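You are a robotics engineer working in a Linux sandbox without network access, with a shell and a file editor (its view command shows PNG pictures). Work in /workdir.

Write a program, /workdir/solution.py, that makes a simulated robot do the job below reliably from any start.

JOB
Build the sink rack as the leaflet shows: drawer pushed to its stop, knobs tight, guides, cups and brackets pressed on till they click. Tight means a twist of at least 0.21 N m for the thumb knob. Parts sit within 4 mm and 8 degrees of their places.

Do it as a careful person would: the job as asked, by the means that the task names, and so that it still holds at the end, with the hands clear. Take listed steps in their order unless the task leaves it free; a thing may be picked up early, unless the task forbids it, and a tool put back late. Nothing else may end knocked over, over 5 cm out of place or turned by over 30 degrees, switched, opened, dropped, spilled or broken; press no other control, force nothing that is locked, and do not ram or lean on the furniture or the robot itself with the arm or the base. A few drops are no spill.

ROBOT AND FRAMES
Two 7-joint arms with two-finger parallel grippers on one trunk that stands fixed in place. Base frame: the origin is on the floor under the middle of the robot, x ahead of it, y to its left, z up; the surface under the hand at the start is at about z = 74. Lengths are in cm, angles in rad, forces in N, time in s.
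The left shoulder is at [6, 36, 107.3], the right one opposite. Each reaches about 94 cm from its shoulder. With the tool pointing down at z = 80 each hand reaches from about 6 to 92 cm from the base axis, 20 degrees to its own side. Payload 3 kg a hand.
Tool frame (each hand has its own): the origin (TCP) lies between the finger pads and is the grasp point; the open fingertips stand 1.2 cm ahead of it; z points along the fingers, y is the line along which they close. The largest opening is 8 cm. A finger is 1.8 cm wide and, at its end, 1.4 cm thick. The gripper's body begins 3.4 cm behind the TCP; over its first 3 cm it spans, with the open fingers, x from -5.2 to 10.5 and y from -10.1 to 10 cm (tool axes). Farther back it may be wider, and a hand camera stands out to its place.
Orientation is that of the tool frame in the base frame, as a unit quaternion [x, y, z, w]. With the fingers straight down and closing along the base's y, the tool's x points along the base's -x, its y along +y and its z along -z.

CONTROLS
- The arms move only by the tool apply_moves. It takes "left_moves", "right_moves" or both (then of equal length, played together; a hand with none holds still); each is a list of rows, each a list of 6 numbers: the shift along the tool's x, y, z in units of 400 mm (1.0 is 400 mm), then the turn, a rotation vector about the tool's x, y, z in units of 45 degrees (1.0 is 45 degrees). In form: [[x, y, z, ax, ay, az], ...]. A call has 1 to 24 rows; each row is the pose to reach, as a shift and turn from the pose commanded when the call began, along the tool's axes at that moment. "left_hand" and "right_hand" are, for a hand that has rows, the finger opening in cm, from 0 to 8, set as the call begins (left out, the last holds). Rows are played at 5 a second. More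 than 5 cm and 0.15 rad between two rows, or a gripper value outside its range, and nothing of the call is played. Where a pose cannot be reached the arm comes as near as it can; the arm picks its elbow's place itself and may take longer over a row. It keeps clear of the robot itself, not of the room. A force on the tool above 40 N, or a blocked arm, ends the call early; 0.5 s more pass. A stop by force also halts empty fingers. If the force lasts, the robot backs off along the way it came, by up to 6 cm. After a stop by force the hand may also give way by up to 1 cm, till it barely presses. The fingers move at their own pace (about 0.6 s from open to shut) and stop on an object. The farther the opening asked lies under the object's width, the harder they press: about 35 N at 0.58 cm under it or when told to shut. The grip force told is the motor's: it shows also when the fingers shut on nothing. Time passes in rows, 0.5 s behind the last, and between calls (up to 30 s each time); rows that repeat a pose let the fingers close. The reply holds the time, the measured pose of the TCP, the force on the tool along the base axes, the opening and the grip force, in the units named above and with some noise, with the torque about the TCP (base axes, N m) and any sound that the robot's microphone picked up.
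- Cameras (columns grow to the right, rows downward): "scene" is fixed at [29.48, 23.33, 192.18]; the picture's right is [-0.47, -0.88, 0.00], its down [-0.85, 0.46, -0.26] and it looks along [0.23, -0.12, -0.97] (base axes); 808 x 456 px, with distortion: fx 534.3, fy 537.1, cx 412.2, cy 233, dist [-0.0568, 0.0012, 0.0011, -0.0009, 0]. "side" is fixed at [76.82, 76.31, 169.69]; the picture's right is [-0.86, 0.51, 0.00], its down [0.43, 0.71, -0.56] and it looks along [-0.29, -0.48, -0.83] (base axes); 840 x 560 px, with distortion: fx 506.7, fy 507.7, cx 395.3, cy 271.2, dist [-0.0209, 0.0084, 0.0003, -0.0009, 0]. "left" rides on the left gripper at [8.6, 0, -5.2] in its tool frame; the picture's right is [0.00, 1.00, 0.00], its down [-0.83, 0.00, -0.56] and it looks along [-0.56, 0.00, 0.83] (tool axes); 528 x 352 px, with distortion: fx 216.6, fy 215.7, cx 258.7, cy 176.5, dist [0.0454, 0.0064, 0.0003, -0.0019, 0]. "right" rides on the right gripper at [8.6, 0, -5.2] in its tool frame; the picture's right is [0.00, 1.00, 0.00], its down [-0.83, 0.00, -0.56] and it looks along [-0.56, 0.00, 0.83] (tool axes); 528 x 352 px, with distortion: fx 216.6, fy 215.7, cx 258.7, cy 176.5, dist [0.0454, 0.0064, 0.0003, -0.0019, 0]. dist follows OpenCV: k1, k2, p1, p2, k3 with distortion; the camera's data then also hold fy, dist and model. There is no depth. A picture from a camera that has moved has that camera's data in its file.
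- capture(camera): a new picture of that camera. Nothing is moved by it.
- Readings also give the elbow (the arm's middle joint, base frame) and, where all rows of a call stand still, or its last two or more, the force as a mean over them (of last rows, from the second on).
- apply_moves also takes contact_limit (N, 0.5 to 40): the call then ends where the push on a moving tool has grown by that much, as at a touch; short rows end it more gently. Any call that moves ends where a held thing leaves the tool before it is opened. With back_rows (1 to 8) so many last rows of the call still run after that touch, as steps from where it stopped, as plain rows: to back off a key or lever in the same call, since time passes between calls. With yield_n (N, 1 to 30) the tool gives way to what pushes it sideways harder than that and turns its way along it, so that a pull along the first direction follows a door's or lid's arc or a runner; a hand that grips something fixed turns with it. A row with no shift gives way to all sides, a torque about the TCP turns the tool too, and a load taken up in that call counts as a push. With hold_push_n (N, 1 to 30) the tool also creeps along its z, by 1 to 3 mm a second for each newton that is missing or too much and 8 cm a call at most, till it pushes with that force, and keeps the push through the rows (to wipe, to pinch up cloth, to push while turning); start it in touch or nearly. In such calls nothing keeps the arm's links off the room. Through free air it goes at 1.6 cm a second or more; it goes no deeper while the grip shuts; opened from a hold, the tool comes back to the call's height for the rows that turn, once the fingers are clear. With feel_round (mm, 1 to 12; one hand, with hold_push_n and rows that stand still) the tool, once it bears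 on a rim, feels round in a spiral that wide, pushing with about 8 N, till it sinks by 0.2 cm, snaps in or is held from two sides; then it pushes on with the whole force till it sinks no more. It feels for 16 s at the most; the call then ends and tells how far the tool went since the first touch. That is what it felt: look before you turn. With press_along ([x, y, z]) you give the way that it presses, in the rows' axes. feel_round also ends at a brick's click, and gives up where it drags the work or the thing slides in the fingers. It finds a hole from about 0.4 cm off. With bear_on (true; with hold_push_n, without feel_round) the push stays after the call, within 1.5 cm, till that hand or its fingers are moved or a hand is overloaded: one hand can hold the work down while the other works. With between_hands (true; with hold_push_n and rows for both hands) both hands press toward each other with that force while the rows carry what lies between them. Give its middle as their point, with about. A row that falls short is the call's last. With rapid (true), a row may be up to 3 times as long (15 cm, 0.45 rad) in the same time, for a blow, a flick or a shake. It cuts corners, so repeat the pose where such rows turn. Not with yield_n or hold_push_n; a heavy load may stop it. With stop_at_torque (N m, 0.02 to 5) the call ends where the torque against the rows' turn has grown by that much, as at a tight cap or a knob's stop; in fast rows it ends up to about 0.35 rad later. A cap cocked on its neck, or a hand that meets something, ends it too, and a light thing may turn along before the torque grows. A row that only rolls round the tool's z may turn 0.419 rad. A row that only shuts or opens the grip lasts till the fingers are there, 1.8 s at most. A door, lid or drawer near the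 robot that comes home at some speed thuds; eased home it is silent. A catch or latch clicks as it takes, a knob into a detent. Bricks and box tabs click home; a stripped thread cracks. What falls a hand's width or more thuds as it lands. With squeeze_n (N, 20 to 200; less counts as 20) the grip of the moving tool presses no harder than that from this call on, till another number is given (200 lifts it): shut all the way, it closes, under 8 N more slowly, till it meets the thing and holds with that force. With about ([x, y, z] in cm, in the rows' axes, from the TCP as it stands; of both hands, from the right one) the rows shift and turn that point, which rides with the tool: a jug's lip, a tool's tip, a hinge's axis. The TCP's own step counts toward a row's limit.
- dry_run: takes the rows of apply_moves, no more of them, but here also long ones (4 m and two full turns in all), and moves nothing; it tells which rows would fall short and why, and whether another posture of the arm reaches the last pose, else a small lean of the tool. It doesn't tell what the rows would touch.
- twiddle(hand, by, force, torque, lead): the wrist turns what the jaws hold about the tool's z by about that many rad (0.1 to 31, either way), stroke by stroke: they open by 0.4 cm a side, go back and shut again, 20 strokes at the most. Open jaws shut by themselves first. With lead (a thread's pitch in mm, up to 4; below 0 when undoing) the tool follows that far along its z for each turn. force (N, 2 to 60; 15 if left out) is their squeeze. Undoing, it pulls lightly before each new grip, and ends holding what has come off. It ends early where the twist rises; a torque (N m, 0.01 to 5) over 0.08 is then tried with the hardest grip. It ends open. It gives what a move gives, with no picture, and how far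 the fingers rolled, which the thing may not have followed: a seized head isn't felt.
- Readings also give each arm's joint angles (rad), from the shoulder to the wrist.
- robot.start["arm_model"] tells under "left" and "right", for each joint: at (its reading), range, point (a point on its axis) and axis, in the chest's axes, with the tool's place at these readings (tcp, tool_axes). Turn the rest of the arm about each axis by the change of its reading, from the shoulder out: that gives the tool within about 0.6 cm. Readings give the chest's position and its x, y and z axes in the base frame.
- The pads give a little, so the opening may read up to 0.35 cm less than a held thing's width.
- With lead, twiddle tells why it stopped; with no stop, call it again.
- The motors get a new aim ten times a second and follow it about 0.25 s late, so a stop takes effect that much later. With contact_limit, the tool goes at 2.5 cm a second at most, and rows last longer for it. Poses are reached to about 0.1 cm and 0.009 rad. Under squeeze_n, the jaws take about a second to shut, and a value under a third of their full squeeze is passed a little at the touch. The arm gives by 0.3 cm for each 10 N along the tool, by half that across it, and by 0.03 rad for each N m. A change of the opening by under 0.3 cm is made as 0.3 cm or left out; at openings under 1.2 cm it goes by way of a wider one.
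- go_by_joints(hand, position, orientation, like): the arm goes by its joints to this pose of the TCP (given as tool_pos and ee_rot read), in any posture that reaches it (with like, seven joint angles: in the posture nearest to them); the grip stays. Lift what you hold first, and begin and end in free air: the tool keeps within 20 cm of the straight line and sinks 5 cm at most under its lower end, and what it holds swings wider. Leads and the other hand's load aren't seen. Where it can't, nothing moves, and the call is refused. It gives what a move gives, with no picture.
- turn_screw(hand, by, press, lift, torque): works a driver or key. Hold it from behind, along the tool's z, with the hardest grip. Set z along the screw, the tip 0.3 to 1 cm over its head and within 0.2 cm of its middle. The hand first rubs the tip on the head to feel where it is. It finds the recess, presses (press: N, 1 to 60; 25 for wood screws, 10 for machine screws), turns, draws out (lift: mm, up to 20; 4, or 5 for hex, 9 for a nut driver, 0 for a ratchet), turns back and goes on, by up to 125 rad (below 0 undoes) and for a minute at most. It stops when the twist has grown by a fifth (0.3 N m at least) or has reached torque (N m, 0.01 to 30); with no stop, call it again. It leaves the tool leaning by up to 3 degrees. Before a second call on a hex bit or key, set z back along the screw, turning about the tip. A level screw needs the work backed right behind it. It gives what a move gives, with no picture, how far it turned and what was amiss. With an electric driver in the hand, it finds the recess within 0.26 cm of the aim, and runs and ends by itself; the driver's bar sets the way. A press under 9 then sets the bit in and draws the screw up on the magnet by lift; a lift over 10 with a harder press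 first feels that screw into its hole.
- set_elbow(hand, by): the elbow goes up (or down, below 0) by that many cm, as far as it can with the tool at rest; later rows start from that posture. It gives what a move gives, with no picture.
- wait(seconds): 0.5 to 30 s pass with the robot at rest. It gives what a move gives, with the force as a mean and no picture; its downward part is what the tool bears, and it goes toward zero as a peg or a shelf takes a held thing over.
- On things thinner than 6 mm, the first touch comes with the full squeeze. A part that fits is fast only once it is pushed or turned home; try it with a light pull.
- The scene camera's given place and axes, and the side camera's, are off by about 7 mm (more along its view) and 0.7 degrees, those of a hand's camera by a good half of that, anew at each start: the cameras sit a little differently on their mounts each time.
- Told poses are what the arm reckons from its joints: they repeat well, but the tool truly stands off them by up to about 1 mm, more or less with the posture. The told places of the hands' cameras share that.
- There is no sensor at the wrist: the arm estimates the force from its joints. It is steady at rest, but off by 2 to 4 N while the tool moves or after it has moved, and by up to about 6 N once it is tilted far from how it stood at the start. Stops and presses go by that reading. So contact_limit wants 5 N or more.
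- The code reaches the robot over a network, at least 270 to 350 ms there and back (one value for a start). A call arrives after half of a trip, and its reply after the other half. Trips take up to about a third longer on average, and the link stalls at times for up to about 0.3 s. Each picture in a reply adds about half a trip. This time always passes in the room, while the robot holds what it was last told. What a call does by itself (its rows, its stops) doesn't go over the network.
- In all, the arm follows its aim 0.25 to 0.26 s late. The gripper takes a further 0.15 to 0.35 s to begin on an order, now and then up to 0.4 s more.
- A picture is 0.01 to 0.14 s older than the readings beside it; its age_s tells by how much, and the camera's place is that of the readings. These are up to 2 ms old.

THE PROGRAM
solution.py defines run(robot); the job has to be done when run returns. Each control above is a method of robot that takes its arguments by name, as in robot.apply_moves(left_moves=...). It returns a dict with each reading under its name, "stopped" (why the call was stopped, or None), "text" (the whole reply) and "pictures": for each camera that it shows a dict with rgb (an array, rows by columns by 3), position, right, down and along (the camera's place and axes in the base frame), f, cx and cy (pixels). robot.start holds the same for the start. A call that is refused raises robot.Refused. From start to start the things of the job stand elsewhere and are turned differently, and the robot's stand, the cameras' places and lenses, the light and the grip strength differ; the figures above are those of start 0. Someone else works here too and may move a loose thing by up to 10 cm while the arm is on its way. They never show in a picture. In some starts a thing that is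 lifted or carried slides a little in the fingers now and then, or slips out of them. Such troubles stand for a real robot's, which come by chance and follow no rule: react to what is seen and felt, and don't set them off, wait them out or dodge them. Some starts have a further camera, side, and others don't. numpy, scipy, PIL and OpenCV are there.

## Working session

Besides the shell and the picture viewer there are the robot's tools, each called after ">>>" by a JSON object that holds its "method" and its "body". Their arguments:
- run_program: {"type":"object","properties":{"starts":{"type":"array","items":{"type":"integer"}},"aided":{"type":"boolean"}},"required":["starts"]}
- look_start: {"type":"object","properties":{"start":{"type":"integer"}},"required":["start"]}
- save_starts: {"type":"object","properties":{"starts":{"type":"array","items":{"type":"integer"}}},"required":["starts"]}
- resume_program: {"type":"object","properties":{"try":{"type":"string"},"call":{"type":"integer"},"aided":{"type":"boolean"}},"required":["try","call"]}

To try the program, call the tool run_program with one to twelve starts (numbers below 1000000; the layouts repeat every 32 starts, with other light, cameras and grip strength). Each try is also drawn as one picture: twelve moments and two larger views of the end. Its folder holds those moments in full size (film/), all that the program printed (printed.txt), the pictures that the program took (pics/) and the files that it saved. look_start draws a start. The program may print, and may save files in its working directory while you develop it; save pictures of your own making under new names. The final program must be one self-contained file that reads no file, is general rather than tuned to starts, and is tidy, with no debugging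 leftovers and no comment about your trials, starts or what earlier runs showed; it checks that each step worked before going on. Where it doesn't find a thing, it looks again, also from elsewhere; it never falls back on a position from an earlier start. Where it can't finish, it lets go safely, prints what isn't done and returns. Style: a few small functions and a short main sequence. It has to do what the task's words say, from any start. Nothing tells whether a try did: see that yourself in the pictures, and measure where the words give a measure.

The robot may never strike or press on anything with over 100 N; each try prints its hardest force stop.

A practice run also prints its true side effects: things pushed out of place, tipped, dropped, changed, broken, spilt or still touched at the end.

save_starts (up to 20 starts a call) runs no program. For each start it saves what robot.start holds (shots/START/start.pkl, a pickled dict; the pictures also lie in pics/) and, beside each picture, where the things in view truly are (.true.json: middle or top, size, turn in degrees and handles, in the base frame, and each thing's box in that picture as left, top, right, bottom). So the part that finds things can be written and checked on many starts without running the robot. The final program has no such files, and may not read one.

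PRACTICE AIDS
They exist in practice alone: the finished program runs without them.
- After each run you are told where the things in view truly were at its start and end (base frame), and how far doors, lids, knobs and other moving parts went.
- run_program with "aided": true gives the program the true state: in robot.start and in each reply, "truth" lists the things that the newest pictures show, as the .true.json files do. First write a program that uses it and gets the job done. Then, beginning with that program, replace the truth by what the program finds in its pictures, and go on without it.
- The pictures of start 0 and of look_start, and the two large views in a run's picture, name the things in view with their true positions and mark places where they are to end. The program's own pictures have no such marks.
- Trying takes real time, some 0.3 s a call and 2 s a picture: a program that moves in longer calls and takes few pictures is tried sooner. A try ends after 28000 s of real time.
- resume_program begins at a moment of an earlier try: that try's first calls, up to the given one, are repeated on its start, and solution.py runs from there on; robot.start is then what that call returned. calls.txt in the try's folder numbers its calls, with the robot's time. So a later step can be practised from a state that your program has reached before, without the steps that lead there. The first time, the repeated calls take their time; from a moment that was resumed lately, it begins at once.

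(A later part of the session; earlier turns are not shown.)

```bash
cd /workdir; cat src/a_geom.py src/b_models.py
```

```text
"""Builds the sink rack with two arms, guided by the hand cameras.

Every part is found by fitting its model to pictures. A part that lies the wrong way for its place is
passed from hand to hand until one hand has a grip that can fit it. Lengths are in cm; a pose is a
4 x 4 matrix.
"""
import functools
import itertools
from dataclasses import dataclass, field, replace

import cv2
import numpy as np
from scipy.linalg import eigh
from scipy.spatial.transform import Rotation

cv2.setNumThreads(1)
RANDOM = np.random.default_rng(0)
X, Y, Z = np.eye(3)
SAME = np.eye(4)
TABLE = 74.0


class Trouble(Exception):
    """A step did not go as it should."""


# ------------------------------------------------------------------ geometry

def unit(v):
    return v / (np.linalg.norm(v, axis=-1, keepdims=True) + 1e-12)


def shift(*v):
    pose = np.eye(4)
    pose[:3, 3] = np.ravel(v)
    return pose


def turn(axis, degrees):
    pose = np.eye(4)
    pose[:3, :3] = cv2.Rodrigues(unit(np.asarray(axis, float)) * np.radians(degrees))[0]
    return pose


def frame(origin, approach, closing):
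    """Pose with its z along `approach` and its y toward `closing`."""
    z = unit(np.asarray(approach, float))
    y = unit(closing - np.dot(closing, z) * z)
    pose = shift(origin)
    pose[:3, :3] = np.column_stack([np.cross(y, z), y, z])
    return pose


def inv(pose):
    return np.linalg.inv(pose)


def carry(pose, points):
    """The points as one pose, or each of many poses, carries them."""
    points = np.asarray(points, float)
    origin = pose[..., :3, 3] if points.ndim == 1 else pose[..., None, :3, 3]
    return points @ np.swapaxes(pose[..., :3, :3], -1, -2) + origin


def twist(pose):
    """Shift and rotation vector of a pose."""
    return np.concatenate([pose[..., :3, 3], Rotation.from_matrix(pose[..., :3, :3]).as_rotvec()], axis=-1)


def untwist(six):
    pose = shift(six[:3])
    pose[:3, :3] = cv2.Rodrigues(np.array(six[3:], float))[0]
    return pose


def gap(a, b):
    """Distance and angle (degrees) between two poses."""
    six = twist(inv(a) @ b)
    return np.linalg.norm(six[:3]), np.degrees(np.linalg.norm(six[3:]))


def raised(pose, height):
    return shift(0, 0, height) @ pose


def backed(pose, distance):
    return pose @ shift(0, 0, -distance)


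def spaced(a, b, pitch):
    """Points at the middles of equal steps from a to b."""
    count = max(1, int(round(np.linalg.norm(b - a) / pitch)))
    return a + np.outer((np.arange(count) + 0.5) / count, b - a)


def circle(radius, a=0.0, b=0.0, sides=20):
    angles = np.arange(sides) * 2 * np.pi / sides
    return np.c_[a + radius * np.cos(angles), b + radius * np.sin(angles)]


def oblong(xs, ys):
    return [(xs[0], ys[0]), (xs[1], ys[0]), (xs[1], ys[1]), (xs[0], ys[1])]


def about(middle, half):
    return middle - half, middle + half


def anticlockwise(outline):
    flat = np.array(outline, float)
    return flat if cv2.contourArea(flat.astype(np.float32), oriented=True) > 0 else flat[::-1]


class Prism:
    """A convex outline drawn out along one axis; `curved` marks an outline that stands for a curve."""

    def __init__(self, outline, span, tint=None, axis=2, curved=False):
        flat, up = anticlockwise(outline), np.eye(3)[axis]
        bottom, top = (np.roll(np.c_[flat, np.full(len(flat), level)], axis + 1, axis=1) for level in sorted(span))
        sides = unit(np.cross(np.roll(bottom, -1, axis=0) - bottom, up))
        self.tint, self.corners = tint, np.vstack([bottom, top])
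        self.normals = np.vstack([sides, -up, up])
        self.offsets = np.r_[(sides * bottom).sum(1), -up @ bottom[0], up @ top[0]]
        self.edges = []
        for i, j in zip(range(len(flat)), np.roll(range(len(flat)), -1)):
            self.edges += [(bottom[i], bottom[j], sides[i], -up, False), (top[i], top[j], sides[i], up, False),
                           (bottom[j], top[j], sides[i], sides[j], curved)]


def block(xs, ys, zs, tint=None):
    return Prism(oblong(xs, ys), zs, tint)


def cylinder(radius, span, tint=None, at=(0, 0), axis=2):
    return Prism(circle(radius, *at), span, tint, axis, curved=True)


def walls(xs, ys, zs, thick, tint=None):
    inner = (ys[0] + thick, ys[1] - thick)
    return [block(xs, (ys[0], inner[0]), zs, tint), block(xs, (inner[1], ys[1]), zs, tint),
            block((xs[0], xs[0] + thick), inner, zs, tint), block((xs[1] - thick, xs[1]), inner, zs, tint)]


class Shape:
    """A union of prisms, with points along its edges. `marks` are patches on top: (outline, height, tint)."""

    def __init__(self, pieces, marks=(), pitch=0.3):
        self.pieces = pieces
        self.corners = np.vstack([piece.corners for piece in pieces])
        self.middle = (self.corners.min(0) + self.corners.max(0)) / 2
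        self.radius = np.linalg.norm(self.corners - self.middle, axis=1).max()
        self.normals = np.vstack([piece.normals for piece in pieces])
        self.offsets = np.concatenate([piece.offsets for piece in pieces])
        self.firsts = np.cumsum([0] + [len(piece.offsets) for piece in pieces[:-1]])
        self.patches = [(piece.corners, piece.tint) for piece in pieces if piece.tint]
        edges = [(*edge, edge[2] + edge[3], piece.tint or '', False) for piece in pieces for edge in piece.edges]
        for outline, height, tint in marks:
            ring = np.c_[anticlockwise(outline), np.full(len(outline), height)]
            self.patches.append((ring, tint))
            edges += [(a, b, Z, Z, False, np.cross(b - a, Z), tint, True) for a, b in zip(ring, np.roll(ring, -1, axis=0))]
        self.patch_corners = np.vstack([corners for corners, _ in self.patches])
        self.patch_firsts = np.cumsum([0] + [len(corners) for corners, _ in self.patches])
        runs = [spaced(a, b, pitch) for a, b, *_ in edges]
        points, edge_of = np.vstack(runs), np.repeat(np.arange(len(edges)), [len(run) for run in runs])
        start, end, face_a, face_b, curved, outward, tint, mark = (np.array(column)[edge_of] for column in zip(*edges))
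        along = unit(end - start)
        keep = mark | np.where(curved, self.depth(points + 0.01 * face_a) > 0, self.is_crease(points, along, face_a))
        self.points, self.along, self.face_a, self.face_b, self.curved, self.outward, self.tint, self.mark = (
            column[keep] for column in (points, along, face_a, face_b, curved, unit(outward), tint, mark))

    def depth(self, points):
        """About the distance from the surface, below zero inside."""
        return np.maximum.reduceat(points @ self.normals.T - self.offsets, self.firsts, axis=1).min(1)

    def is_crease(self, points, along, face):
        """Whether the union really has an edge there, not a seam in a flat face or inside it."""
        across = np.cross(along, face)
        angles = (np.arange(24) + 0.5) * np.pi / 12
        inside = sum(self.depth(points + 0.02 * (np.cos(a) * face + np.sin(a) * across)) < 1e-6 for a in angles)
        return (inside != 12) & (inside < 23)

    def hides(self, points, eye, margin=-0.012):
        """Whether the shape, grown by the margin, lies between each point and the eye."""
        near = points @ self.normals.T - self.offsets - margin
        slope = (eye @ self.normals.T - self.offsets - margin) - near
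        crossing = -near / np.where(np.abs(slope) < 1e-9, 1e-9, slope)
        enter = np.maximum.reduceat(np.where(slope < -1e-9, crossing, 0.0), self.firsts, axis=1)
        leave = np.minimum.reduceat(np.where(slope < -1e-9, 1.0, crossing), self.firsts, axis=1)
        return (enter < np.minimum(leave, 1.0)).any(1)

    def seen_from(self, eye):
        """Indices of the edge points that show from the eye, and which of them bound a patch of colour."""
        to_eye = eye - self.points
        front_a, front_b = (to_eye * self.face_a).sum(1) > 0, (to_eye * self.face_b).sum(1) > 0
        index = np.flatnonzero(np.where(self.curved, front_a != front_b, front_a | front_b))
        index = index[~self.hides(self.points[index], eye)]
        return index, ((front_a != front_b) | self.mark)[index]


# ------------------------------------------------------------------ the hand

FINGERTIP, HALF_FINGER, WIDEST = 1.2, 0.9, 8.0
BODY = np.array([[(-2.2, -10.1, -5.0), (2.2, 10.1, -3.4)], [(-3.1, -10.1, -10.3), (3.1, 10.1, -5.0)],
                 [(3.0, -2.0, -9.5), (10.5, 2.0, -4.8)], [(-5.2, -1.8, -8.8), (-3.0, 1.8, -4.6)],
                 [(-4.4, -4.4, -16.0), (4.4, 4.4, -10.3)]]) + [(-0.5, -0.5, -0.5), (0.5, 0.5, 0.2)]
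HAND_BALLS = np.array([(0, y, -7, 4.6) for y in (-7.5, -2.5, 2.5, 7.5)] + [(0, y, -1.3, 2.6) for y in (-3.5, 0, 3.5)]
                      + [(8, 0, -7, 3.4), (0, 0, -13, 5), (0, 0, -21, 6.5)], float)


def hand_boxes(narrow, wide):
    """Lowest and highest corners of the boxes that the hand fills between two openings."""
    steps = [(HALF_FINGER, 1.4, -0.5, FINGERTIP), (1.05, 2.0, -1.7, -0.5), (1.05, 2.7, -3.4, -1.7)]
    fingers = [[(-half, narrow / 2, back), (half, wide / 2 + thick, front)] for half, thick, back, front in steps]
    return np.vstack([fingers, np.sort(np.multiply(fingers, (1, -1, 1)), axis=1), BODY])


def skin(boxes, pitches):
    """Points on the faces of the boxes."""
    points = []
    for (low, high), pitch in zip(boxes, pitches):
        grid = np.array(list(itertools.product(*(np.linspace(a, b, int((b - a) / pitch) + 2) for a, b in zip(low, high)))))
        points.append(grid[((grid == low) | (grid == high)).any(1)])
    return np.vstack(points)


@functools.lru_cache(64)
def hand_skin(narrow, wide):
    return skin(hand_boxes(narrow, wide), [0.7] * 6 + [1.4] * 4 + [2.5])


def outside(boxes, points):
    """How far the nearest of the points is from the boxes."""
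    return np.maximum(boxes[:, None, 0] - points, points - boxes[:, None, 1]).max(2).min()


def box_gaps(boxes, others, poses):
    """Least gap between the boxes and the other boxes, for each pose of these."""
    theirs = poses[:, :3, :3].swapaxes(1, 2)
    mine = np.broadcast_to(np.eye(3), theirs.shape)
    axes = np.concatenate([mine, theirs, unit(np.cross(mine[:, :, None], theirs[:, None])).reshape(-1, 9, 3)], axis=1).swapaxes(1, 2)
    (a, half_a), (b, half_b) = ((some.mean(-2) @ along, np.ptp(some, axis=-2) / 2 @ np.abs(along))
                                for some, along in ((boxes, axes), (others, theirs @ axes)))
    b += poses[:, None, :3, 3] @ axes
    return (np.abs(a[:, :, None] - b[:, None]) - half_a[:, :, None] - half_b[:, None]).max(3).min((1, 2))


def finger_pieces(opening):
    outlines = [[(0, -0.5), (0, 1.2), (1.35, 1.2), (1.65, -0.5)], [(0.8, -0.5), (1.65, -0.5), (2.1, -1.5), (1.1, -1.5)],
                [(1.1, -1.5), (2.1, -1.5), (2.8, -2.8), (2.8, -4.5), (1.6, -4.5)]]
    return [Prism((np.array(outline) + (opening / 2, 0)) * (side, 1), about(0, half), tint, axis=0)
            for side in (-1, 1) for outline, half, tint in zip(outlines, (0.95, 1.0, 1.05), ('dark', None, None))]


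# ------------------------------------------------------------------ the parts

@dataclass(eq=False)
class Grip:
    """Where the tool stands on a part. `fits` marks a grip with which the part can be put in its place."""
    pose: np.ndarray
    width: float
    cost: float
    fits: bool
    play: float

    @property
    def opening(self):
        return min(WIDEST, self.width + 2 * self.play)

    def boxes(self):
        """What the hand fills as it comes in along its axis and closes."""
        return hand_boxes(self.width, self.opening) - [[[0, 0, 6], [0, 0, 0]]]


def pinch(tip, approach, closing, width, tilts=(0,), cost=0.0, fits=False, play=0.7):
    """Grips whose fingertips come as far as `tip`: one for each tilt and each side for the camera."""
    grips = []
    for tilt in tilts:
        lead = FINGERTIP * np.cos(np.radians(tilt)) + HALF_FINGER * abs(np.sin(np.radians(tilt)))
        pose = frame(tip - lead * approach, approach, closing) @ turn(Y, tilt)
        grips += [Grip(pose @ turn(Z, roll), width, cost + abs(tilt) / 40, fits, play) for roll in (0, 180)]
    return grips


def leaning(*degrees):
    return (0, *degrees, *(-angle for angle in degrees))


@dataclass(eq=False)
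class Kind:
    """A sort of thing. Each of its `cues` is a tint, the point where it shows and the size of the patch; `rests` are the ways
    it can lie flat and `leans` some ways it can lean; `alike` are the turns that leave it the same, `twins` those that
    leave it nearly so, and `spin` is the axis about which it is round. `plain` is the merit that it has when well seen."""
    name: str
    shape: Shape
    cues: list = ()
    rests: list = field(default_factory=lambda: [SAME])
    leans: list = field(default_factory=list)
    grips: list = field(default_factory=list)
    alike: list = field(default_factory=lambda: [SAME])
    spin: np.ndarray = None
    yaws: range = range(0, 360, 15)
    margin: float = 0.05
    twins: list = ()
    plain: float = 0.55

    def levers(self, pose):
        """How far the thing, in that pose, reaches out from each of the room's axes through its middle."""
        corners = (self.shape.corners - self.shape.middle) @ pose[:3, :3].T
        return np.sqrt(((corners ** 2).sum(1, keepdims=True) - corners ** 2).max(0))

    def spread(self, pose):
        """How far off a first guess at its pose may be."""
        loose, levers = bool(self.leans), self.levers(pose)
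        return np.r_[[0.4 + 0.05 * self.shape.radius] * 2, 0.3 * loose, [0.12 * loose] * 2, 0.4 / np.sqrt(levers[2] + 3)]

    def slack(self, pose):
        """How far off a good guess may be."""
        turning = np.minimum(0.35 / self.levers(pose), 0.15)
        return np.r_[0.35, 0.35, 0.15, turning[:2] if self.leans else [0.004] * 2, turning[2]]

    def angle(self, pose, other):
        """Degrees between two poses, as far as they can be told apart."""
        if self.spin is None:
            return min(gap(pose @ same, other)[1] for same in self.alike)
        axis = other[:3, :3] @ self.spin
        return np.degrees(np.arccos(np.clip(max((pose @ same)[:3, :3] @ self.spin @ axis for same in self.alike), -1, 1)))

    def __post_init__(self):
        grips = []
        for grip, same in itertools.product(self.grips, self.alike):
            pose = same @ grip.pose
            fresh = not any(np.allclose(pose, other.pose, atol=1e-6) for other in grips)
            if fresh and outside(grip.boxes(), carry(inv(pose), self.shape.points)) > -0.04:
                grips.append(Grip(pose, grip.width, grip.cost, grip.fits, grip.play))
        self.grips = grips


def turns(axis, count):
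    return [turn(axis, 360 * k / count) for k in range(count)]


SIDES = (-1, 1)
PLATE_TOP, POST_LENGTH, SHELF_FLOOR, SHELF_TOP, SHELF_WALL = 1.2, 12.4, 0.3, 3.2, 7.1
STUDS = [(11.0 * u, 5.5 * v) for v in (1, -1) for u in SIDES]
RACK_MIDDLE, GUIDE_SPAN, BRACKET_SPAN, CUP_SPAN = -0.1, 8.9, 6.15, 3.8


def base_kind():
    pieces = [block(about(0, 12.6), about(0, 8.1), (0, PLATE_TOP), 'white'),
              block(about(0, 5.95), (7.54, 8.1), (PLATE_TOP, 2.7), 'dark')]
    for u, v in STUDS:
        pieces += walls(about(u, 1.2), about(v + RACK_MIDDLE, 1.2), (PLATE_TOP, 3.77), 0.3, 'white')
    holes = [(circle(0.33, u * GUIDE_SPAN, RACK_MIDDLE + v * 2.6, 12), PLATE_TOP, 'dark') for u in SIDES for v in SIDES]
    grips = pinch((0, 7.82, 1.45), -Z, Y, 0.56, leaning(15, 30), fits=True)
    grips += [grip for u, v in STUDS for grip in pinch((u, v + RACK_MIDDLE, 1.7), -Z, Y, 2.4, leaning(20), 1, True)]
    return Kind('base', Shape(pieces, holes), [('white', (0, 0, 1.2), 18), ('dark', (0, 7.8, 2.2), 3)], grips=grips)


def guide_kind():
    pieces = [block(about(0, 0.5), about(0, 3.8), (0, 2), 'dark')]
    pieces += [cylinder(0.29, (-0.78, 0), 'dark', (0, v * 2.6)) for v in SIDES]
    grips = pinch((0, 0, 0.25), -Z, X, 1, leaning(15, 30), fits=True) + pinch((0, 0, 1.1), -Z, X, 1, leaning(20), 1, True)
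    grips += pinch((0, 2.3, 0.25), -Z, X, 1, leaning(20), 0.6) + pinch((0, 0, 1.7), Z, X, 1, cost=0.6)
    for v in (-1.1, 0, 1.1):
        grips += pinch((-0.35, v, 1), -X, Z, 2, leaning(15, 30))
    grips += pinch((0, 2.1, 1), -Y, X, 1, leaning(25)) + pinch((-0.35, 0, 1), -X, Y, 7.6, leaning(15, 30), 2.5)
    rests = [turn(Y, 90), SAME, turn(Y, 180)]
    leans = [turn(Y, 90) @ turn(Z, side * 12) for side in SIDES] + [turn(Y, 110), turn(Y, 70)]
    return Kind('guide', Shape(pieces, pitch=0.2), [('dark', (0, 0, 1), 3.5)], rests, leans, grips, turns(Z, 2),
                twins=[shift(Z) @ roll @ shift(-Z) for roll in turns(Y, 4)[1:]])


def drawer_kind():
    pieces = walls(about(0, 8.25), about(0, 6.5), (0, 6), 0.25, 'beige')
    pieces += [block(about(0, 8), about(0, 6.25), (0, 0.3), 'beige'), block(about(0, 2), (-8.1, -6.5), (3.4, 4.7), 'dark')]
    grips = pinch((0, 6.38, 3.9), -Z, Y, 0.25, leaning(15, 30), fits=True, play=1.0)
    for u in SIDES:
        grips += pinch((u * 8.13, 0, 3.9), -Z, X, 0.25, leaning(15, 30), 0.3, True, 1.0)
        grips += pinch((u * 3.5, -6.38, 3.9), -Z, Y, 0.25, leaning(15), 1.5, True, 1.0)
    return Kind('drawer', Shape(pieces, pitch=0.5), [('beige', (0, 0, 3), 13)], grips=grips, twins=[turn(Z, 180)])


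def post_kind():
    pieces = [block(about(0, 0.8), about(0, 0.8), (0, POST_LENGTH), 'wood'), cylinder(0.28, (POST_LENGTH, 14.05))]
    grips = pinch((0, 0, 10.7), -Z, Y, 1.6, leaning(15, 30), fits=True)
    for height in (3, 6.2):
        grips += pinch((-0.65, 0, height), -X, Y, 1.6, leaning(20), 0.3)
    return Kind('post', Shape(pieces), [('wood', (0, 0, 7), 2)], [SAME, turn(Y, 90)], [turn(Y, 80)], grips, turns(Z, 4))


def shelf_kind():
    pieces = [block(about(0, 12.5), about(0, 7.3), (0, SHELF_FLOOR), 'white')]
    pieces += walls(about(0, 8.64), about(0, 7.3), (SHELF_FLOOR, SHELF_TOP), 0.39, 'white')
    marks = [(oblong(about(0, 4), (-6.5, -4.5)), SHELF_FLOOR, 'green')]
    marks += [(circle(0.43, u, v, 12), SHELF_FLOOR, 'dark') for u, v in STUDS]
    for v, span, half in ((-SHELF_WALL, BRACKET_SPAN, 1.1), (SHELF_WALL, CUP_SPAN, 2.18)):
        marks += [(oblong(about(a * span + b * half, 0.15), about(v, 0.2)), SHELF_TOP, 'dark') for a in SIDES for b in SIDES]
    grips = []
    for side in SIDES:
        grips += pinch((0, side * SHELF_WALL, 1.1), -Z, Y, 0.39, leaning(15, 30), fits=True, play=0.9)
        grips += pinch((side * 8.45, 0, 1.1), -Z, X, 0.39, leaning(15, 30), 0.8, True, 0.9)
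    return Kind('shelf', Shape(pieces, marks), [('green', (0, -5.5, SHELF_FLOOR), 4)], grips=grips)


def knob_kind():
    pieces = [cylinder(0.8, (0, 2.2), 'brass'), cylinder(1.4, (2.2, 3.76), 'dark')]
    grips = pinch((0, 0, 2.3), -Z, Y, 2.8, fits=True) + pinch((-0.95, 0, 3.1), -X, Y, 2.8, leaning(15, 30))
    grips += pinch((-0.95, 0, 1.05), -X, Y, 1.6, leaning(15, 30), 0.2) + pinch((0, 0, 1.6), Z, Y, 1.6, cost=0.2)
    rests, leans = ([turn(Y, tilt) for tilt in tilts] for tilts in ((90, 0, 180), (76, 64, 103)))
    cues = [('brass', (0, 0, 1.1), 2), ('dark', (0, 0, 3.5), 3)]
    return Kind('knob', Shape(pieces, pitch=0.2), cues, rests, leans, grips, turns(Z, 16), Z)


def hook(half, tint):
    """The cap and the lip that go over a wall of the shelf; the lip lies toward -y."""
    lip = [(-0.22, 0), (-0.55, 0), (-0.55, -1.2), (-0.5, -1.2), (-0.22, -0.95)]
    return [block(about(0, half), about(0, 0.55), (0, 1), tint), Prism(lip, about(0, half), tint, axis=0)]


def bracket_kind():
    leg = [(0.22, 0), (0.55, 0), (0.55, -2.4), (0.5, -2.4), (0.22, -2.15)]
    arm = [[(0.55, -2.4), (0.55, -0.4), (2.05, -0.4), (2.2, -0.55), (2.2, -2.4)], oblong((2.2, 3.3), (-2.4, -1.8)),
           [(3.75, -2.4), (3.75, -0.4), (3.45, -0.4), (3.3, -0.55), (3.3, -2.4)]]
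    pieces = hook(0.9, 'orange') + [Prism(leg, about(0, 0.9), 'orange', axis=0)]
    pieces += [Prism(outline, about(0, 0.6), 'orange', axis=0) for outline in arm]
    grips = pinch((0, 0, -0.2), -Z, Y, 1.1, leaning(15, 30), fits=True) + pinch((0, 2.0, -2.0), -Z, X, 1.2, leaning(20), 0.5)
    grips += pinch((0, 2.1, -0.75), Z, X, 1.2, leaning(20, 40)) + pinch((0, 1.2, -1.6), -Y, X, 1.2, leaning(20), 0.2)
    for side in SIDES:
        grips += pinch((side * 0.45, 0, 0.8), side * X, Y, 1.1, leaning(15, 30))
        grips += pinch((side * 0.3, 1.6, -0.8), side * X, Y, 4.3, leaning(15, 30), 1)
        grips += pinch((side * 0.45, 1.8, -1.4), side * X, Z, 2, leaning(15, 30), 0.5)
    rests, leans = ([turn(Y, side * tilt) @ turn(Z, side * -5.6) for side in SIDES for tilt in tilts] for tilts in ((90,), (105, 75)))
    rests += [SAME, turn(X, 90), turn(X, -90), turn(X, 203)]
    return Kind('bracket', Shape(pieces, pitch=0.15), [('orange', (0, 1.1, -1), 3.5)], rests, leans, grips)


def cup_kind():
    pieces = hook(2.0, 'green') + [block(about(0, 2.5), ys, (-6, 0), 'green') for ys in ((0.22, 0.5), (4.57, 4.85))]
    pieces += [Prism([(u * 2.8, 0.52), (u * 2.5, 0.22), (u * 2.5, 4.85), (u * 2.8, 4.55)], (-6, 0), 'green') for u in SIDES]
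    pieces += [block(about(0, 2.5), (0.5, 4.57), (-6, -5.7), 'green')]
    grips = pinch((0, 0, -0.6), -Z, Y, 1.1, leaning(15, 30), fits=True) + pinch((0, 2.9, -2.2), -Z, X, 5.6, leaning(20), 0.5)
    grips += pinch((0, 2.5, -3.8), Z, X, 5.6, leaning(25), 0.2) + pinch((0, 2.53, -3.8), Z, Y, 4.63, leaning(25), 0.2)
    for side in SIDES:
        grips += pinch((0, 2.53 + side * 0.1, -4.3), side * Y, X, 5.6, leaning(15, 30))
        grips += pinch((-side * 0.4, 2.53, -4.3), side * X, Y, 4.63, leaning(15, 30))
    rests = [SAME, turn(X, 81), turn(X, -90), turn(Y, 90), turn(Y, -90)]
    return Kind('cup', Shape(pieces), [('green', (0, 2.4, -3), 6)], rests, [turn(X, 193)], grips)


def rod_kind():
    pieces = [cylinder(0.48, about(0, 6.8), 'brass', axis=0)]
    pieces += [cylinder(0.72, (side * 6.8, side * 7.65), 'brass', axis=0) for side in SIDES]
    grips = pinch((0, 0, -0.6), -Z, Y, 1, leaning(15, 30), fits=True)
    grips += [grip for side in SIDES for grip in pinch((side * 2.8, 0, -0.6), -Z, Y, 1, leaning(25), 0.6, True)]
    return Kind('rod', Shape(pieces), [('brass', (0, 0, 0), 3.5)], [SAME], [turn(Y, 8), turn(Y, 16)], grips,
                [a @ b for a in turns(X, 12) for b in turns(Z, 2)], X, range(0, 360, 10))


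def tray_kind(name, half_length, fixtures):
    pieces = walls(about(0, half_length), about(0, 16), (0, 1), 0.4, 'grey')
    pieces += [block(about(0, half_length - 0.4), about(0, 15.6), (0, 0.4), 'grey')]
    pieces += [block(about(u, a), about(v, b), (0.4, top), 'grey') for u, v, a, b, top in fixtures]
    return Kind(name, Shape(pieces, pitch=0.8), margin=0)


def leaflet_kind():
    drawings = [(u, v, 1.5, 1.0) for u, v in ((5, 24), (-15, 13.5), (-5, 13.5), (5, 13.5), (15, 13.5), (-10, 5))]
    marks = [(oblong(about(u, a), about(v, b)), 0, 'beige') for u, v, a, b in drawings]
    marks += [(oblong((7.8, 12.2), (8, 9)), 0, 'green')]
    return Kind('leaflet', Shape([block(about(0, 21), (0.5, 31), (-0.5, 0), 'white')], marks, 1.0), rests=[turn(X, 61)])


@functools.lru_cache(16)
def hand_kind(opening):
    body = [block(*zip(low, high)) for low, high in BODY]
    return Kind('hand', Shape(finger_pieces(opening) + body, pitch=99), margin=0.25)


BASE, GUIDE, DRAWER, POST, SHELF = base_kind(), guide_kind(), drawer_kind(), post_kind(), shelf_kind()
KNOB, BRACKET, CUP, ROD, LEAFLET = knob_kind(), bracket_kind(), cup_kind(), rod_kind(), leaflet_kind()
DRAWER_TRAY = tray_kind('tray', 13.4, [(7.5, -6.8, 4.5, 0.2, 3.15), (10, 0.45, 0.92, 0.9, 1.9), (10, 10.4, 0.92, 0.9, 1.9),
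                                       (-5, -13.1, 0.3, 1, 1.8), (5, -13.1, 0.3, 1, 1.8)])
SHELF_TRAY = tray_kind('tray', 14, [(u * 3.2, -4.9, 1.25, 1.25, 2) for u in (-3, -1, 1, 3)]
                       + [(u * 3.3, -11.5, 0.2, 0.2, 1.1) for u in (-3, -1, 1, 3)])
FLOORS = {DRAWER_TRAY: 0.4, SHELF_TRAY: 0.4, BASE: PLATE_TOP, DRAWER: 0.3, SHELF: SHELF_FLOOR}
COUNTS = {BASE: 1, DRAWER: 1, SHELF: 1, POST: 4, CUP: 2, ROD: 1, KNOB: 4, BRACKET: 2, GUIDE: 2}


@dataclass(eq=False)
class Thing:
    """A thing where it is; `fitted` marks a part of the rack."""
    kind: Kind
    pose: np.ndarray
    fitted: bool = False

    @property
    def middle(self):
        return carry(self.pose, self.kind.shape.middle)


UNSEEN = Thing(Kind('room that may be taken', Shape([block((25, 110), (-70, 85), (0, 15), 'white'),
                                                     block((76, 110), (-35, 50), (0, 26))], pitch=99)), shift(0, 0, TABLE))
```

```bash
cd /workdir; cat src/c_motion.py src/e_look.py src/f_stock.py
```

```text
# ------------------------------------------------------------------ room to move

class Relief:
    """How high things stand over each spot of the table, as they are and grown sideways."""
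    CELL, CORNER, SIZE = 0.2, np.array([15.0, -80.0]), np.array([520, 880])

    def __init__(self, things, ground):
        self.top = ground.astype(np.float32)
        for thing in things:
            for piece in thing.kind.shape.pieces:
                self.add(piece, thing.pose)
        self.near, self.wide = (cv2.dilate(self.top, np.ones((size, size))) for size in (3, 21))

    def add(self, piece, pose):
        corners = carry(pose, piece.corners)
        cells = (corners[:, :2] - self.CORNER) / self.CELL
        low, high = (np.clip(end, 0, self.SIZE).astype(int) for end in (cells.min(0) - 1, cells.max(0) + 2))
        if (high > low).all():
            covered = np.zeros(high - low, np.uint8)
            cv2.fillConvexPoly(covered, cv2.convexHull(((cells - low)[:, ::-1] * 16).astype(np.int32)), 1, shift=4)
            spots = self.CORNER + (np.argwhere(covered) + low) * self.CELL - pose[:2, 3]
            normals = piece.normals @ pose[:3, :3].T
            up = normals[:, 2] > 0.3
            roof = pose[2, 3] + ((piece.offsets[up] - spots @ normals[up, :2].T) / normals[up, 2]).min(1)
            window = self.top[low[0]:high[0], low[1]:high[1]]
            window[covered > 0] = np.maximum(window[covered > 0], np.minimum(roof, corners[:, 2].max()))

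    @classmethod
    def under(cls, points, layer):
        cells = np.clip(np.rint((points[..., :2] - cls.CORNER) / cls.CELL).astype(int), 0, cls.SIZE - 1)
        return layer[cells[..., 0], cells[..., 1]]

    def headroom(self, points, layer):
        """Least height of each set of points over what lies under them."""
        return (points[..., 2] - self.under(points, layer)).min(-1)


BALL_BOTTOM = np.vstack([-Z] + [np.c_[circle(np.sin(a), sides=10), np.full(10, -np.cos(a))] for a in (0.7, 1.35)])


def undersides(balls):
    points = balls[..., None, :3] + balls[..., None, 3:] * BALL_BOTTOM
    return points.reshape(*balls.shape[:-2], -1, 3)


def apart(balls, others):
    """Least gap between two sets of balls (x, y, z, radius)."""
    a, b = balls[..., :, None, :], others[..., None, :, :]
    return (np.linalg.norm(a[..., :3] - b[..., :3], axis=-1) - a[..., 3] - b[..., 3]).min((-1, -2))


def between(start, goal, step=4.7, long_way=False):
    """Poses on the straight way to the goal; `long_way` rolls the other way round the tool's axis."""
    change = inv(start) @ goal
    x, y, z, w = Rotation.from_matrix(change[:3, :3]).as_quat()
    roll = (np.degrees(2 * np.arctan2(z, w)) + 180) % 360 - 180
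    swing = twist(change @ turn(Z, -roll))[3:]
    roll -= 360 * np.sign(roll) * long_way
    angle = np.hypot(np.linalg.norm(swing), np.radians(roll))
    count = int(max(np.linalg.norm(change[:3, 3]) / step, angle / 0.14)) + 1
    return [start @ untwist(np.r_[change[:3, 3], swing] * t) @ turn(Z, roll * t) for t in np.arange(1, count + 1) / count]


def arch(heights):
    """The lowest line without dips that stays over the heights."""
    line = np.array(heights, float)
    for i, j in itertools.combinations(range(len(line)), 2):
        line[i:j + 1] = np.maximum(line[i:j + 1], np.linspace(heights[i], heights[j], j - i + 1))
    return line


# ------------------------------------------------------------------ the arms

DOWN = frame((0, 0, 0), -Z, Y)
EASY_POSTURE = np.array([0, 0.2, 0, 1.9, 0, 1.0, 0])
POSTURE_PULL = np.array([0, 0, 0.25, 0, 0.08, 0, 0])


class Arm:
    """One arm: its readings, its kinematics and what it holds (`load`, by `grip`, at `hold` in the tool's frame)."""

    def __init__(self, shop, side):
        self.shop, self.side, self.load, self.grip, self.hold = shop, side, None, None, SAME
        start = shop.robot.start
        model, chest = start['arm_model'][side], np.array(start['chest axes'])
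        self.at, self.home, self.limits = self.joints, self.pose, np.array(model['range'])
        self.limits[3, 0], self.limits[5] = 0.5, (-0.1, 3.0)
        self.axes, self.pivots = np.array(model['axis']) @ chest, np.array(model['point']) @ chest + start['chest position']
        self.screws = np.zeros((7, 4, 4))
        self.screws[:, :3, :3] = np.cross(np.eye(3), unit(self.axes)[:, None])
        self.screws[:, :3, 3] = np.cross(self.pivots, unit(self.axes))
        self.camera_fix = SAME

    def reading(self, name):
        return np.array(self.shop.readings[f'{self.side}_{name}'], float)

    @property
    def joints(self):
        return self.reading('joint angles')

    @property
    def width(self):
        return float(self.reading('width'))

    @property
    def pose(self):
        pose = shift(self.reading('tool_pos'))
        pose[:3, :3] = Rotation.from_quat(self.reading('ee_rot')).as_matrix()
        return pose

    @property
    def other(self):
        return next(arm for arm in self.shop.arms if arm is not self)

    def chain(self, joints):
        """Tool poses, and the joints' pivots and axes, for many postures."""
        angles = (joints - self.at)[:, :, None, None]
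        steps = SAME + np.sin(angles) * self.screws + (1 - np.cos(angles)) * (self.screws @ self.screws)
        links = np.stack(list(itertools.accumulate(steps.swapaxes(0, 1), np.matmul)), axis=1)
        pivots, axes = (np.einsum('nkij,kj->nki', links[..., :3, :3], v) for v in (self.pivots, self.axes))
        return links[:, 6] @ self.home, pivots + links[..., :3, 3], axes

    def approach(self, joints, goals, pull):
        """One step of the postures toward the goals, and how far off they were."""
        tools, pivots, axes = self.chain(joints)
        turning = Rotation.from_matrix(goals[:, :3, :3] @ tools[:, :3, :3].swapaxes(1, 2)).as_rotvec()
        miss = np.c_[(goals - tools)[:, :3, 3] / 40, turning]
        size = np.linalg.norm(miss, axis=1, keepdims=True)
        lever = np.concatenate([np.cross(axes, tools[:, None, :3, 3] - pivots) / 40, axes], axis=2)
        cramp = np.maximum(0, self.limits[:, 0] + 0.4 - joints) - np.maximum(0, joints - self.limits[:, 1] + 0.4)
        drift = pull * (0.3 * cramp - POSTURE_PULL * joints)
        wanted = miss * np.minimum(1, 0.6 / (size + 1e-9)) - np.einsum('nki,nk->ni', lever, drift)
        step = lever @ np.linalg.solve(lever.swapaxes(1, 2) @ lever + 2e-3 * np.eye(6), wanted[..., None])
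        return joints + drift + step[..., 0], size[:, 0] * 40

    def strain(self, joints):
        """A cost for postures near the ends of the joints' travel or with a twisted arm."""
        margin = np.minimum(joints - self.limits[:, 0], self.limits[:, 1] - joints)
        cost = 8 * (np.maximum(0, 0.5 - margin) ** 2).sum(1) + 0.25 * joints[:, 4] ** 2 + 0.25 * joints[:, 2] ** 2
        return np.where(margin.min(1) > 0.08, cost, np.inf)

    def postures(self, goals):
        """A posture for each goal and its strain, endless where the goal is out of reach."""
        joints, roll = np.tile(EASY_POSTURE, (len(goals), 1)), self.limits[6].mean()
        for pull in [1] * 16 + [0] * 5:
            joints, miss = self.approach(joints, goals, pull)
            joints[:, :6] = np.clip(joints[:, :6], *self.limits[:6].T)
            joints[:, 6] = (joints[:, 6] - roll + np.pi) % (2 * np.pi) + roll - np.pi
        return joints, np.where(miss < 0.3, self.strain(joints), np.inf)

    def follow(self, poses):
        """The postures along a way from where the arm is, and the worst miss on it."""
        joints, postures, worst = self.joints[None], [], 0
        for pose in poses:
            for pull in (0.5, 0, 0):
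                joints, miss = self.approach(joints, pose[None], pull)
                joints = np.clip(joints, *self.limits.T)
            postures.append(joints[0])
            worst = max(worst, miss[0])
        return np.array(postures), worst

    def balls(self, joints=None):
        """Balls that cover the arm (the first six) and its hand, for each posture."""
        tools, pivots, axes = self.chain(self.joints[None] if joints is None else joints)
        wrist, elbow = pivots[:, 5], pivots[:, 3]
        centres = [wrist + 6 * axes[:, 5], wrist - 6 * axes[:, 5], 0.7 * wrist + 0.3 * elbow, 0.4 * wrist + 0.6 * elbow,
                   elbow, (elbow + pivots[:, 0]) / 2]
        centres = np.concatenate([np.stack(centres, axis=1), carry(tools, HAND_BALLS[:, :3])], axis=1)
        radii = np.r_[6, 6, 8.5, 8.5, 9, 9, HAND_BALLS[:, 3]]
        return np.concatenate([centres, np.broadcast_to(radii[:, None], (*centres.shape[:2], 1))], axis=2)

    def boxes(self):
        """Boxes that cover the hand and its load, in the tool's frame."""
        if not self.load:
            return hand_boxes(0, WIDEST)
        corners = carry(self.hold, self.load.kind.shape.corners)
        return np.vstack([hand_boxes(self.width, self.width), [[corners.min(0), corners.max(0)]]])

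    def arm_gaps(self, joints, others):
        """Least gap between this arm and the other, but for that between the hands, for each pair of postures."""
        mine, theirs = self.balls(joints), self.other.balls(others)
        return np.minimum(apart(mine[:, :6], theirs), apart(mine, theirs[:, :6]))

    def gaps(self, joints):
        """How near this arm comes to the other in each of the postures."""
        hands = box_gaps(self.boxes(), self.other.boxes(), inv(self.chain(joints)[0]) @ self.other.pose)
        return np.minimum(hands, self.arm_gaps(joints, self.other.joints[None]))

    def costs(self, goals, relief):
        """Strain of each goal, endless where the arm cannot take it or would touch things; and the postures."""
        joints, strain = self.postures(goals)
        return np.where(relief.headroom(undersides(self.balls(joints)[:, :6]), relief.wide) > 0, strain, np.inf), joints

    def outline(self):
        """Points of the hand and its load, in the tool's frame."""
        opening = round(self.width, 1)
        load = [carry(self.hold, self.load.kind.shape.points[::3])] if self.load else []
        return np.vstack([hand_skin(opening, opening), *load])

    def play(self, poses, opening=None, **options):
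        """Moves through the poses; returns the last reply."""
        if opening is not None:
            options[f'{self.side}_hand'] = float(np.clip(opening, 0, WIDEST))
        for first in range(0, len(poses), 21):
            rows = twist(inv(self.pose) @ np.array(poses[first:first + 21])) / np.repeat([40, np.pi / 4], 3)
            reply = self.shop.call('apply_moves', **{f'{self.side}_moves': rows.tolist()}, **options)
            if reply['stopped']:
                break
        return reply

    def slide(self, goal, step=2.5, **options):
        """Moves straight to the goal through free air."""
        stopped = self.play(between(self.pose, goal, step), **options)['stopped']
        if stopped:
            raise Trouble(f'the {self.side} arm was stopped: {stopped}')

    def route(self, goal, relief, long_way):
        """Poses that go up, over whatever is in the way, and down to the goal."""
        start = self.pose
        level = np.array([start] + between(start, goal, 3.5, long_way))
        heights = level[:, 2, 3] + np.maximum(0, 1.5 - relief.headroom(carry(level, self.outline()), relief.wide))
        for _ in range(2):
            level[:, 2, 3] = arch(heights)
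            joints, miss = self.follow(level)
            room = relief.headroom(undersides(self.balls(joints)[:, :6]), relief.wide)
            heights = level[:, 2, 3] + np.maximum(0, 1 - room)
            if room.min() > 0:
                break
        level[:, 2, 3] = arch(heights)
        poses = between(start, level[0], 3.5) + [level[0]] if level[0, 2, 3] > start[2, 3] + 0.2 else []
        poses += [pose for a, b in zip(level, level[1:]) for pose in between(a, b)]
        poses += [level[-1]] + between(level[-1], goal, 2.5) if level[-1, 2, 3] > goal[2, 3] + 0.01 else []
        return poses, joints, miss

    def travel(self, goal, opening=None, clearance=3.0):
        """Takes the tool to the goal, clear of the things and of the other arm."""
        relief = self.shop.relief()
        poses, joints, miss = self.route(goal, relief, False)
        if miss > 1:
            poses, joints, miss = min((poses, joints, miss), self.route(goal, relief, True), key=lambda way: way[2])
        if self.gaps(joints).min() < min(clearance, self.gaps(self.joints[None])[0] - 0.5):
            if clearance < 1 or self.other.load or gap(self.other.pose, self.other.rest)[0] < 5:
                raise Trouble('the other arm is in the way')
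            self.other.park()
            return self.travel(goal, opening, clearance)
        if miss > 3 or abs(self.joints[2]) > 1.4 and not (self.load or self.other.load):
            self.swing_to(goal)
        else:
            stopped = self.play(poses + poses[-1:], opening)['stopped']
            if stopped:
                raise Trouble(f'the {self.side} arm was stopped: {stopped}')
        distance, angle = gap(self.pose, goal)
        if distance > 1 or angle > 3:
            self.swing_to(goal)

    def swing_to(self, goal):
        """Reaches the goal in a fresh posture by way of the joints, high over the table."""
        if gap(self.other.pose, self.other.rest)[0] > 5 and not self.other.load:
            self.other.park()
        high, above = (raised(pose, max(0, 116 - pose[2, 3])) for pose in (self.pose, goal))
        self.slide(high, 4.5)
        try:
            self.shop.call('go_by_joints', hand=self.side, position=above[:3, 3].tolist(),
                           orientation=Rotation.from_matrix(above[:3, :3]).as_quat().tolist(),
                           like=self.postures(goal[None])[0][0].tolist())
        except self.shop.robot.Refused as refusal:
            raise Trouble(f'the {self.side} arm cannot get there') from refusal
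        self.slide(goal, 4)
        if gap(self.pose, goal)[0] > 1:
            raise Trouble(f'the {self.side} arm falls short')

    @property
    def rest(self):
        return shift(40, self.pivots[0, 1] * 1.45, 112) @ DOWN

    def park(self):
        self.travel(self.rest, clearance=0.5)


# ------------------------------------------------------------------ looking

def capture(arm):
    return View(arm, arm.shop.call('capture', camera=arm.side)['pictures'][arm.side])


def vantages(arm, points, distance, slants, left_out):
    """Tool poses from which the camera looks at the points, the lines of sight, and the cost of each."""
    middle, relief, in_sight = points.mean(0), arm.shop.relief(), arm.shop.relief(*left_out)
    cameras = np.array([shift(middle) @ turn(Z, heading) @ turn(X, 180 - slant) @ shift(0, 0, -distance * stretch)
                        for heading in range(0, 360, 30) for slant in slants for stretch in (1, 1.25, 1.55)])
    tools, eyes = cameras @ inv(MOUNT), cameras[:, :3, 3]
    costs, joints = arm.costs(tools, relief)
    costs += 2.5 * (np.linalg.norm(eyes - middle, axis=1) / distance - 1)
    if arm.other.load:
        back, hand = inv(arm.other.pose), hand_kind(round(arm.other.width, 1)).shape
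        costs += [5 * hand.hides(carry(back, points), carry(back, eye)).mean() for eye in eyes]
        costs[arm.gaps(joints) < 3.5] = np.inf
    costs[relief.headroom(carry(tools, arm.outline()), relief.wide) < 1.5] = np.inf
    rays = unit(eyes[:, None] - points)
    sights = points[:, None] + rays[:, :, None] * np.arange(1.5, distance, 0.5)[:, None]
    costs += 5 * (in_sight.headroom(sights, in_sight.top) < -0.3).mean(1)
    return tools, unit(eyes - middle), costs


def look(arm, points, distance, count, slants=(20, 34, 48), left_out=()):
    """Pictures of the points from several sides."""
    tools, lines, costs = vantages(arm, np.atleast_2d(points), distance, slants, left_out)
    views = []
    for _ in range(count + 5):
        if len(views) == count or not np.isfinite(costs).any():
            break
        moves = twist(inv(arm.pose) @ tools)
        best = np.argmin(costs + np.linalg.norm(moves[:, 3:], axis=1) * 0.4)
        try:
            arm.travel(tools[best], None if arm.load else WIDEST)
            views.append(capture(arm))
        except Trouble as trouble:
            print(trouble)
        costs += 6 * np.maximum(0, 1 - np.linalg.norm(lines - lines[best], axis=1) / 0.85)
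        costs[best] = np.inf
    return views


class Shop:
    """The robot, its arms and what is known of the things on the table."""

    def __init__(self, robot):
        self.robot, self.readings, self.things = robot, dict(robot.start), []
        self.arms = [Arm(self, 'left'), Arm(self, 'right')]
        self.known, self.table, self.ground = False, None, np.full(Relief.SIZE, TABLE, np.float32)

    def call(self, name, **arguments):
        reply = getattr(self.robot, name)(**arguments)
        self.readings.update(reply)
        return reply

    def all(self, kind):
        return [thing for thing in self.things if thing.kind is kind]

    def without(self, *left_out):
        return [thing for thing in self.things if thing not in left_out]

    def relief(self, *left_out):
        return Relief(self.without(*left_out) if self.known else [UNSEEN], self.ground)

    def loose(self, kind):
        return [thing for thing in self.all(kind) if not thing.fitted]

    def on_table(self, spot, margin):
        return Relief.under(spot, self.table) > margin

    def nearest_arm(self, point):
        return min(self.arms, key=lambda arm: np.linalg.norm(arm.pivots[0] - point))


# ------------------------------------------------------------------ taking stock

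def table_top(views):
    """Map of how far inside the table's edge each spot is."""
    bright = (plan(views, 'pale', TABLE) > 0.45).astype(np.uint8)
    outlines = cv2.findContours(cv2.morphologyEx(bright, cv2.MORPH_OPEN, np.ones((7, 7))), cv2.RETR_EXTERNAL, cv2.CHAIN_APPROX_SIMPLE)[0]
    areas = [cv2.contourArea(outline) for outline in outlines]
    top = np.zeros_like(bright)
    cv2.fillConvexPoly(top, cv2.convexHull(np.vstack([o for o, area in zip(outlines, areas) if area > max(areas) / 5])), 1)
    return Relief.CELL * (cv2.distanceTransform(top, cv2.DIST_L2, 3) - cv2.distanceTransform(1 - top, cv2.DIST_L2, 3))


def cloths(views):
    """Heights of the cloths on the table."""
    cloth = (plan(views, 'blue', TABLE + 1) + plan(views, 'red', TABLE + 1) > 0.35).astype(np.uint8)
    cloth = cv2.morphologyEx(cloth, cv2.MORPH_CLOSE, np.ones((3, 3)))
    cloth &= cv2.dilate(cv2.erode(cloth, np.ones((19, 19))), np.ones((49, 49)))
    return TABLE + np.minimum(4, 1.5 * Relief.CELL * cv2.distanceTransform(cloth, cv2.DIST_L2, 3))


def furnish(shop, kind, poses, views):
    """Adds a tray or the leaflet, which stands near one of the poses."""
    judge = Judge(kind, carry(np.array(poses), kind.shape.middle).mean(0), views, shop.things, 5)
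    best = np.argsort([judge.score(pose) for pose in poses])[-3:]
    things = [Thing(kind, judge.climb(poses[k], kind.spread(poses[k]) / 2, 50)[1]) for k in best]
    shop.things.append(max(things, key=lambda thing: merit(thing, views, shop.things, kind.slack(thing.pose) * (2, 2, 0, 0, 0, 1))))


def behind(base):
    """Where the leaflet may stand."""
    return [shift(base.middle[0] + x, base.middle[1] + y, TABLE) @ turn(Z, yaw) @ LEAFLET.rests[0]
            for x in np.arange(14, 31, 1.5) for y in np.arange(-9, 10, 1.5) for yaw in range(-105, -74, 6)]


def beneath(part):
    """Where the tray under a part may lie."""
    return [shift(part.middle[0] + x, part.middle[1] + y, TABLE) @ turn(Z, -90) for x in range(-17, 6, 2) for y in range(-13, 10, 2)]


def survey(shop, forward=(50, 76), slants=(10, 22)):
    """Pictures of the whole table."""
    views = []
    for arm, sideways in zip(shop.arms, ((12, 35, 58), (10, -15, -40))):
        for k, y in enumerate(sideways):
            for x in forward[::(-1) ** k]:
                views += look(arm, (x, y, TABLE), 33, 1, slants)
    return views


def calibrate(arm, base):
    """Finds how the hand's camera really sits, from pictures of the base."""
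    views = look(arm, carry(base.pose, [(u, v, 2) for u, v in STUDS]), 19, 5, (8, 30, 48))
    for _ in range(2):
        base.pose[2, 3] = TABLE
        agreement = fit(base, views, arm.shop.without(base), BASE.slack(base.pose) * (1, 1, 0.2, 0.5, 0.5, 1), camera_spread=CAMERA_SLACK)
    DEBUG and print(arm.side, len(views), round(agreement, 2), (twist(arm.camera_fix) * [1, 1, 1, 57, 57, 57]).round(2), base.middle.round(2))
    return views


def within(distance, middle):
    return lambda spot: np.linalg.norm((spot - middle)[:2]) < distance


def close_views(arm, thing, count=2, farther=0):
    points = thing.kind.shape.points
    return look(arm, carry(thing.pose, points[::len(points) // 14]), 10 + thing.kind.shape.radius + farther, count, left_out=[thing])


def inspect(arm, thing):
    """Looks closely at a loose thing, or for it round its place, and corrects its pose. Returns the views that show it."""
    shop, kind = arm.shop, thing.kind
    for count, farther in ((2, 0), (2, 10), (3, 0)):
        views = close_views(arm, thing, count, farther)
        worth, pose = search(kind, views, shop.without(thing), within(14, thing.middle), [thing.pose])
        DEBUG and print('inspect', kind.name, thing.middle.round(1), len(views), round(worth, 2), pose is None or np.round(gap(pose, thing.pose), 1))
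        moved = worth > DOUBTFUL and np.linalg.norm(carry(pose, kind.shape.middle) - thing.middle)
        if worth > DOUBTFUL:
            thing.pose = pose
        if worth > SURE and moved < 3 and not farther:
            return views
        if worth < DOUBTFUL and farther:
            break
    return []


def gather(shop, kind, views, closely):
    """Adds what the views show of the missing things of that kind."""
    refuted = []
    while len(shop.all(kind)) < COUNTS[kind] and len(refuted) < 3:
        worth, pose = search(kind, views, shop.things, lambda spot: shop.on_table(spot, -3) and not any(near(spot) for near in refuted))
        DEBUG and print('gather', kind.name, round(worth, 2), pose is None or carry(pose, kind.shape.middle).round(1))
        if worth < DOUBTFUL:
            return
        thing = Thing(kind, pose)
        shop.things.append(thing)
        if closely and not inspect(shop.nearest_arm(thing.middle), thing):
            shop.things.remove(thing)
            refuted.append(within(3, carry(pose, kind.shape.middle)))


def take_stock(shop):
    """Finds all the parts and the things round them, and calibrates the cameras."""
    views = survey(shop)
    shop.table, cloth = table_top(views), cloths(views)
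    for kind in (BASE, DRAWER, SHELF, POST, CUP):
        gather(shop, kind, views, False)
    base = shop.all(BASE)[0]
    furnish(shop, LEAFLET, behind(base), views)
    base.fitted, shop.known, shop.ground = True, True, np.maximum(cloth, TABLE + 4)
    for arm in shop.arms[::-1]:
        views += calibrate(arm, base)
    shop.things = shop.without(*shop.all(CUP))
    furnish(shop, DRAWER_TRAY, beneath(shop.all(DRAWER)[0]), views)
    furnish(shop, SHELF_TRAY, beneath(shop.all(SHELF)[0]), views)
    for thing in shop.without(base):
        (settle if thing.kind in COUNTS else refit)(thing, views, shop.without(thing))
    small = (CUP, ROD, BRACKET, KNOB, GUIDE)
    for kind in small:
        gather(shop, kind, views, False)
    shop.table, shop.ground = table_top(views[:12]), cloths(views[:12])
    for kind in (DRAWER, *small):
        for thing in shop.all(kind):
            if not inspect(shop.nearest_arm(thing.middle), thing):
                shop.things.remove(thing)
        gather(shop, kind, views, True)


CAMERA_SLACK = np.repeat([0.25, 0.005], 3)
DEBUG = 0
```

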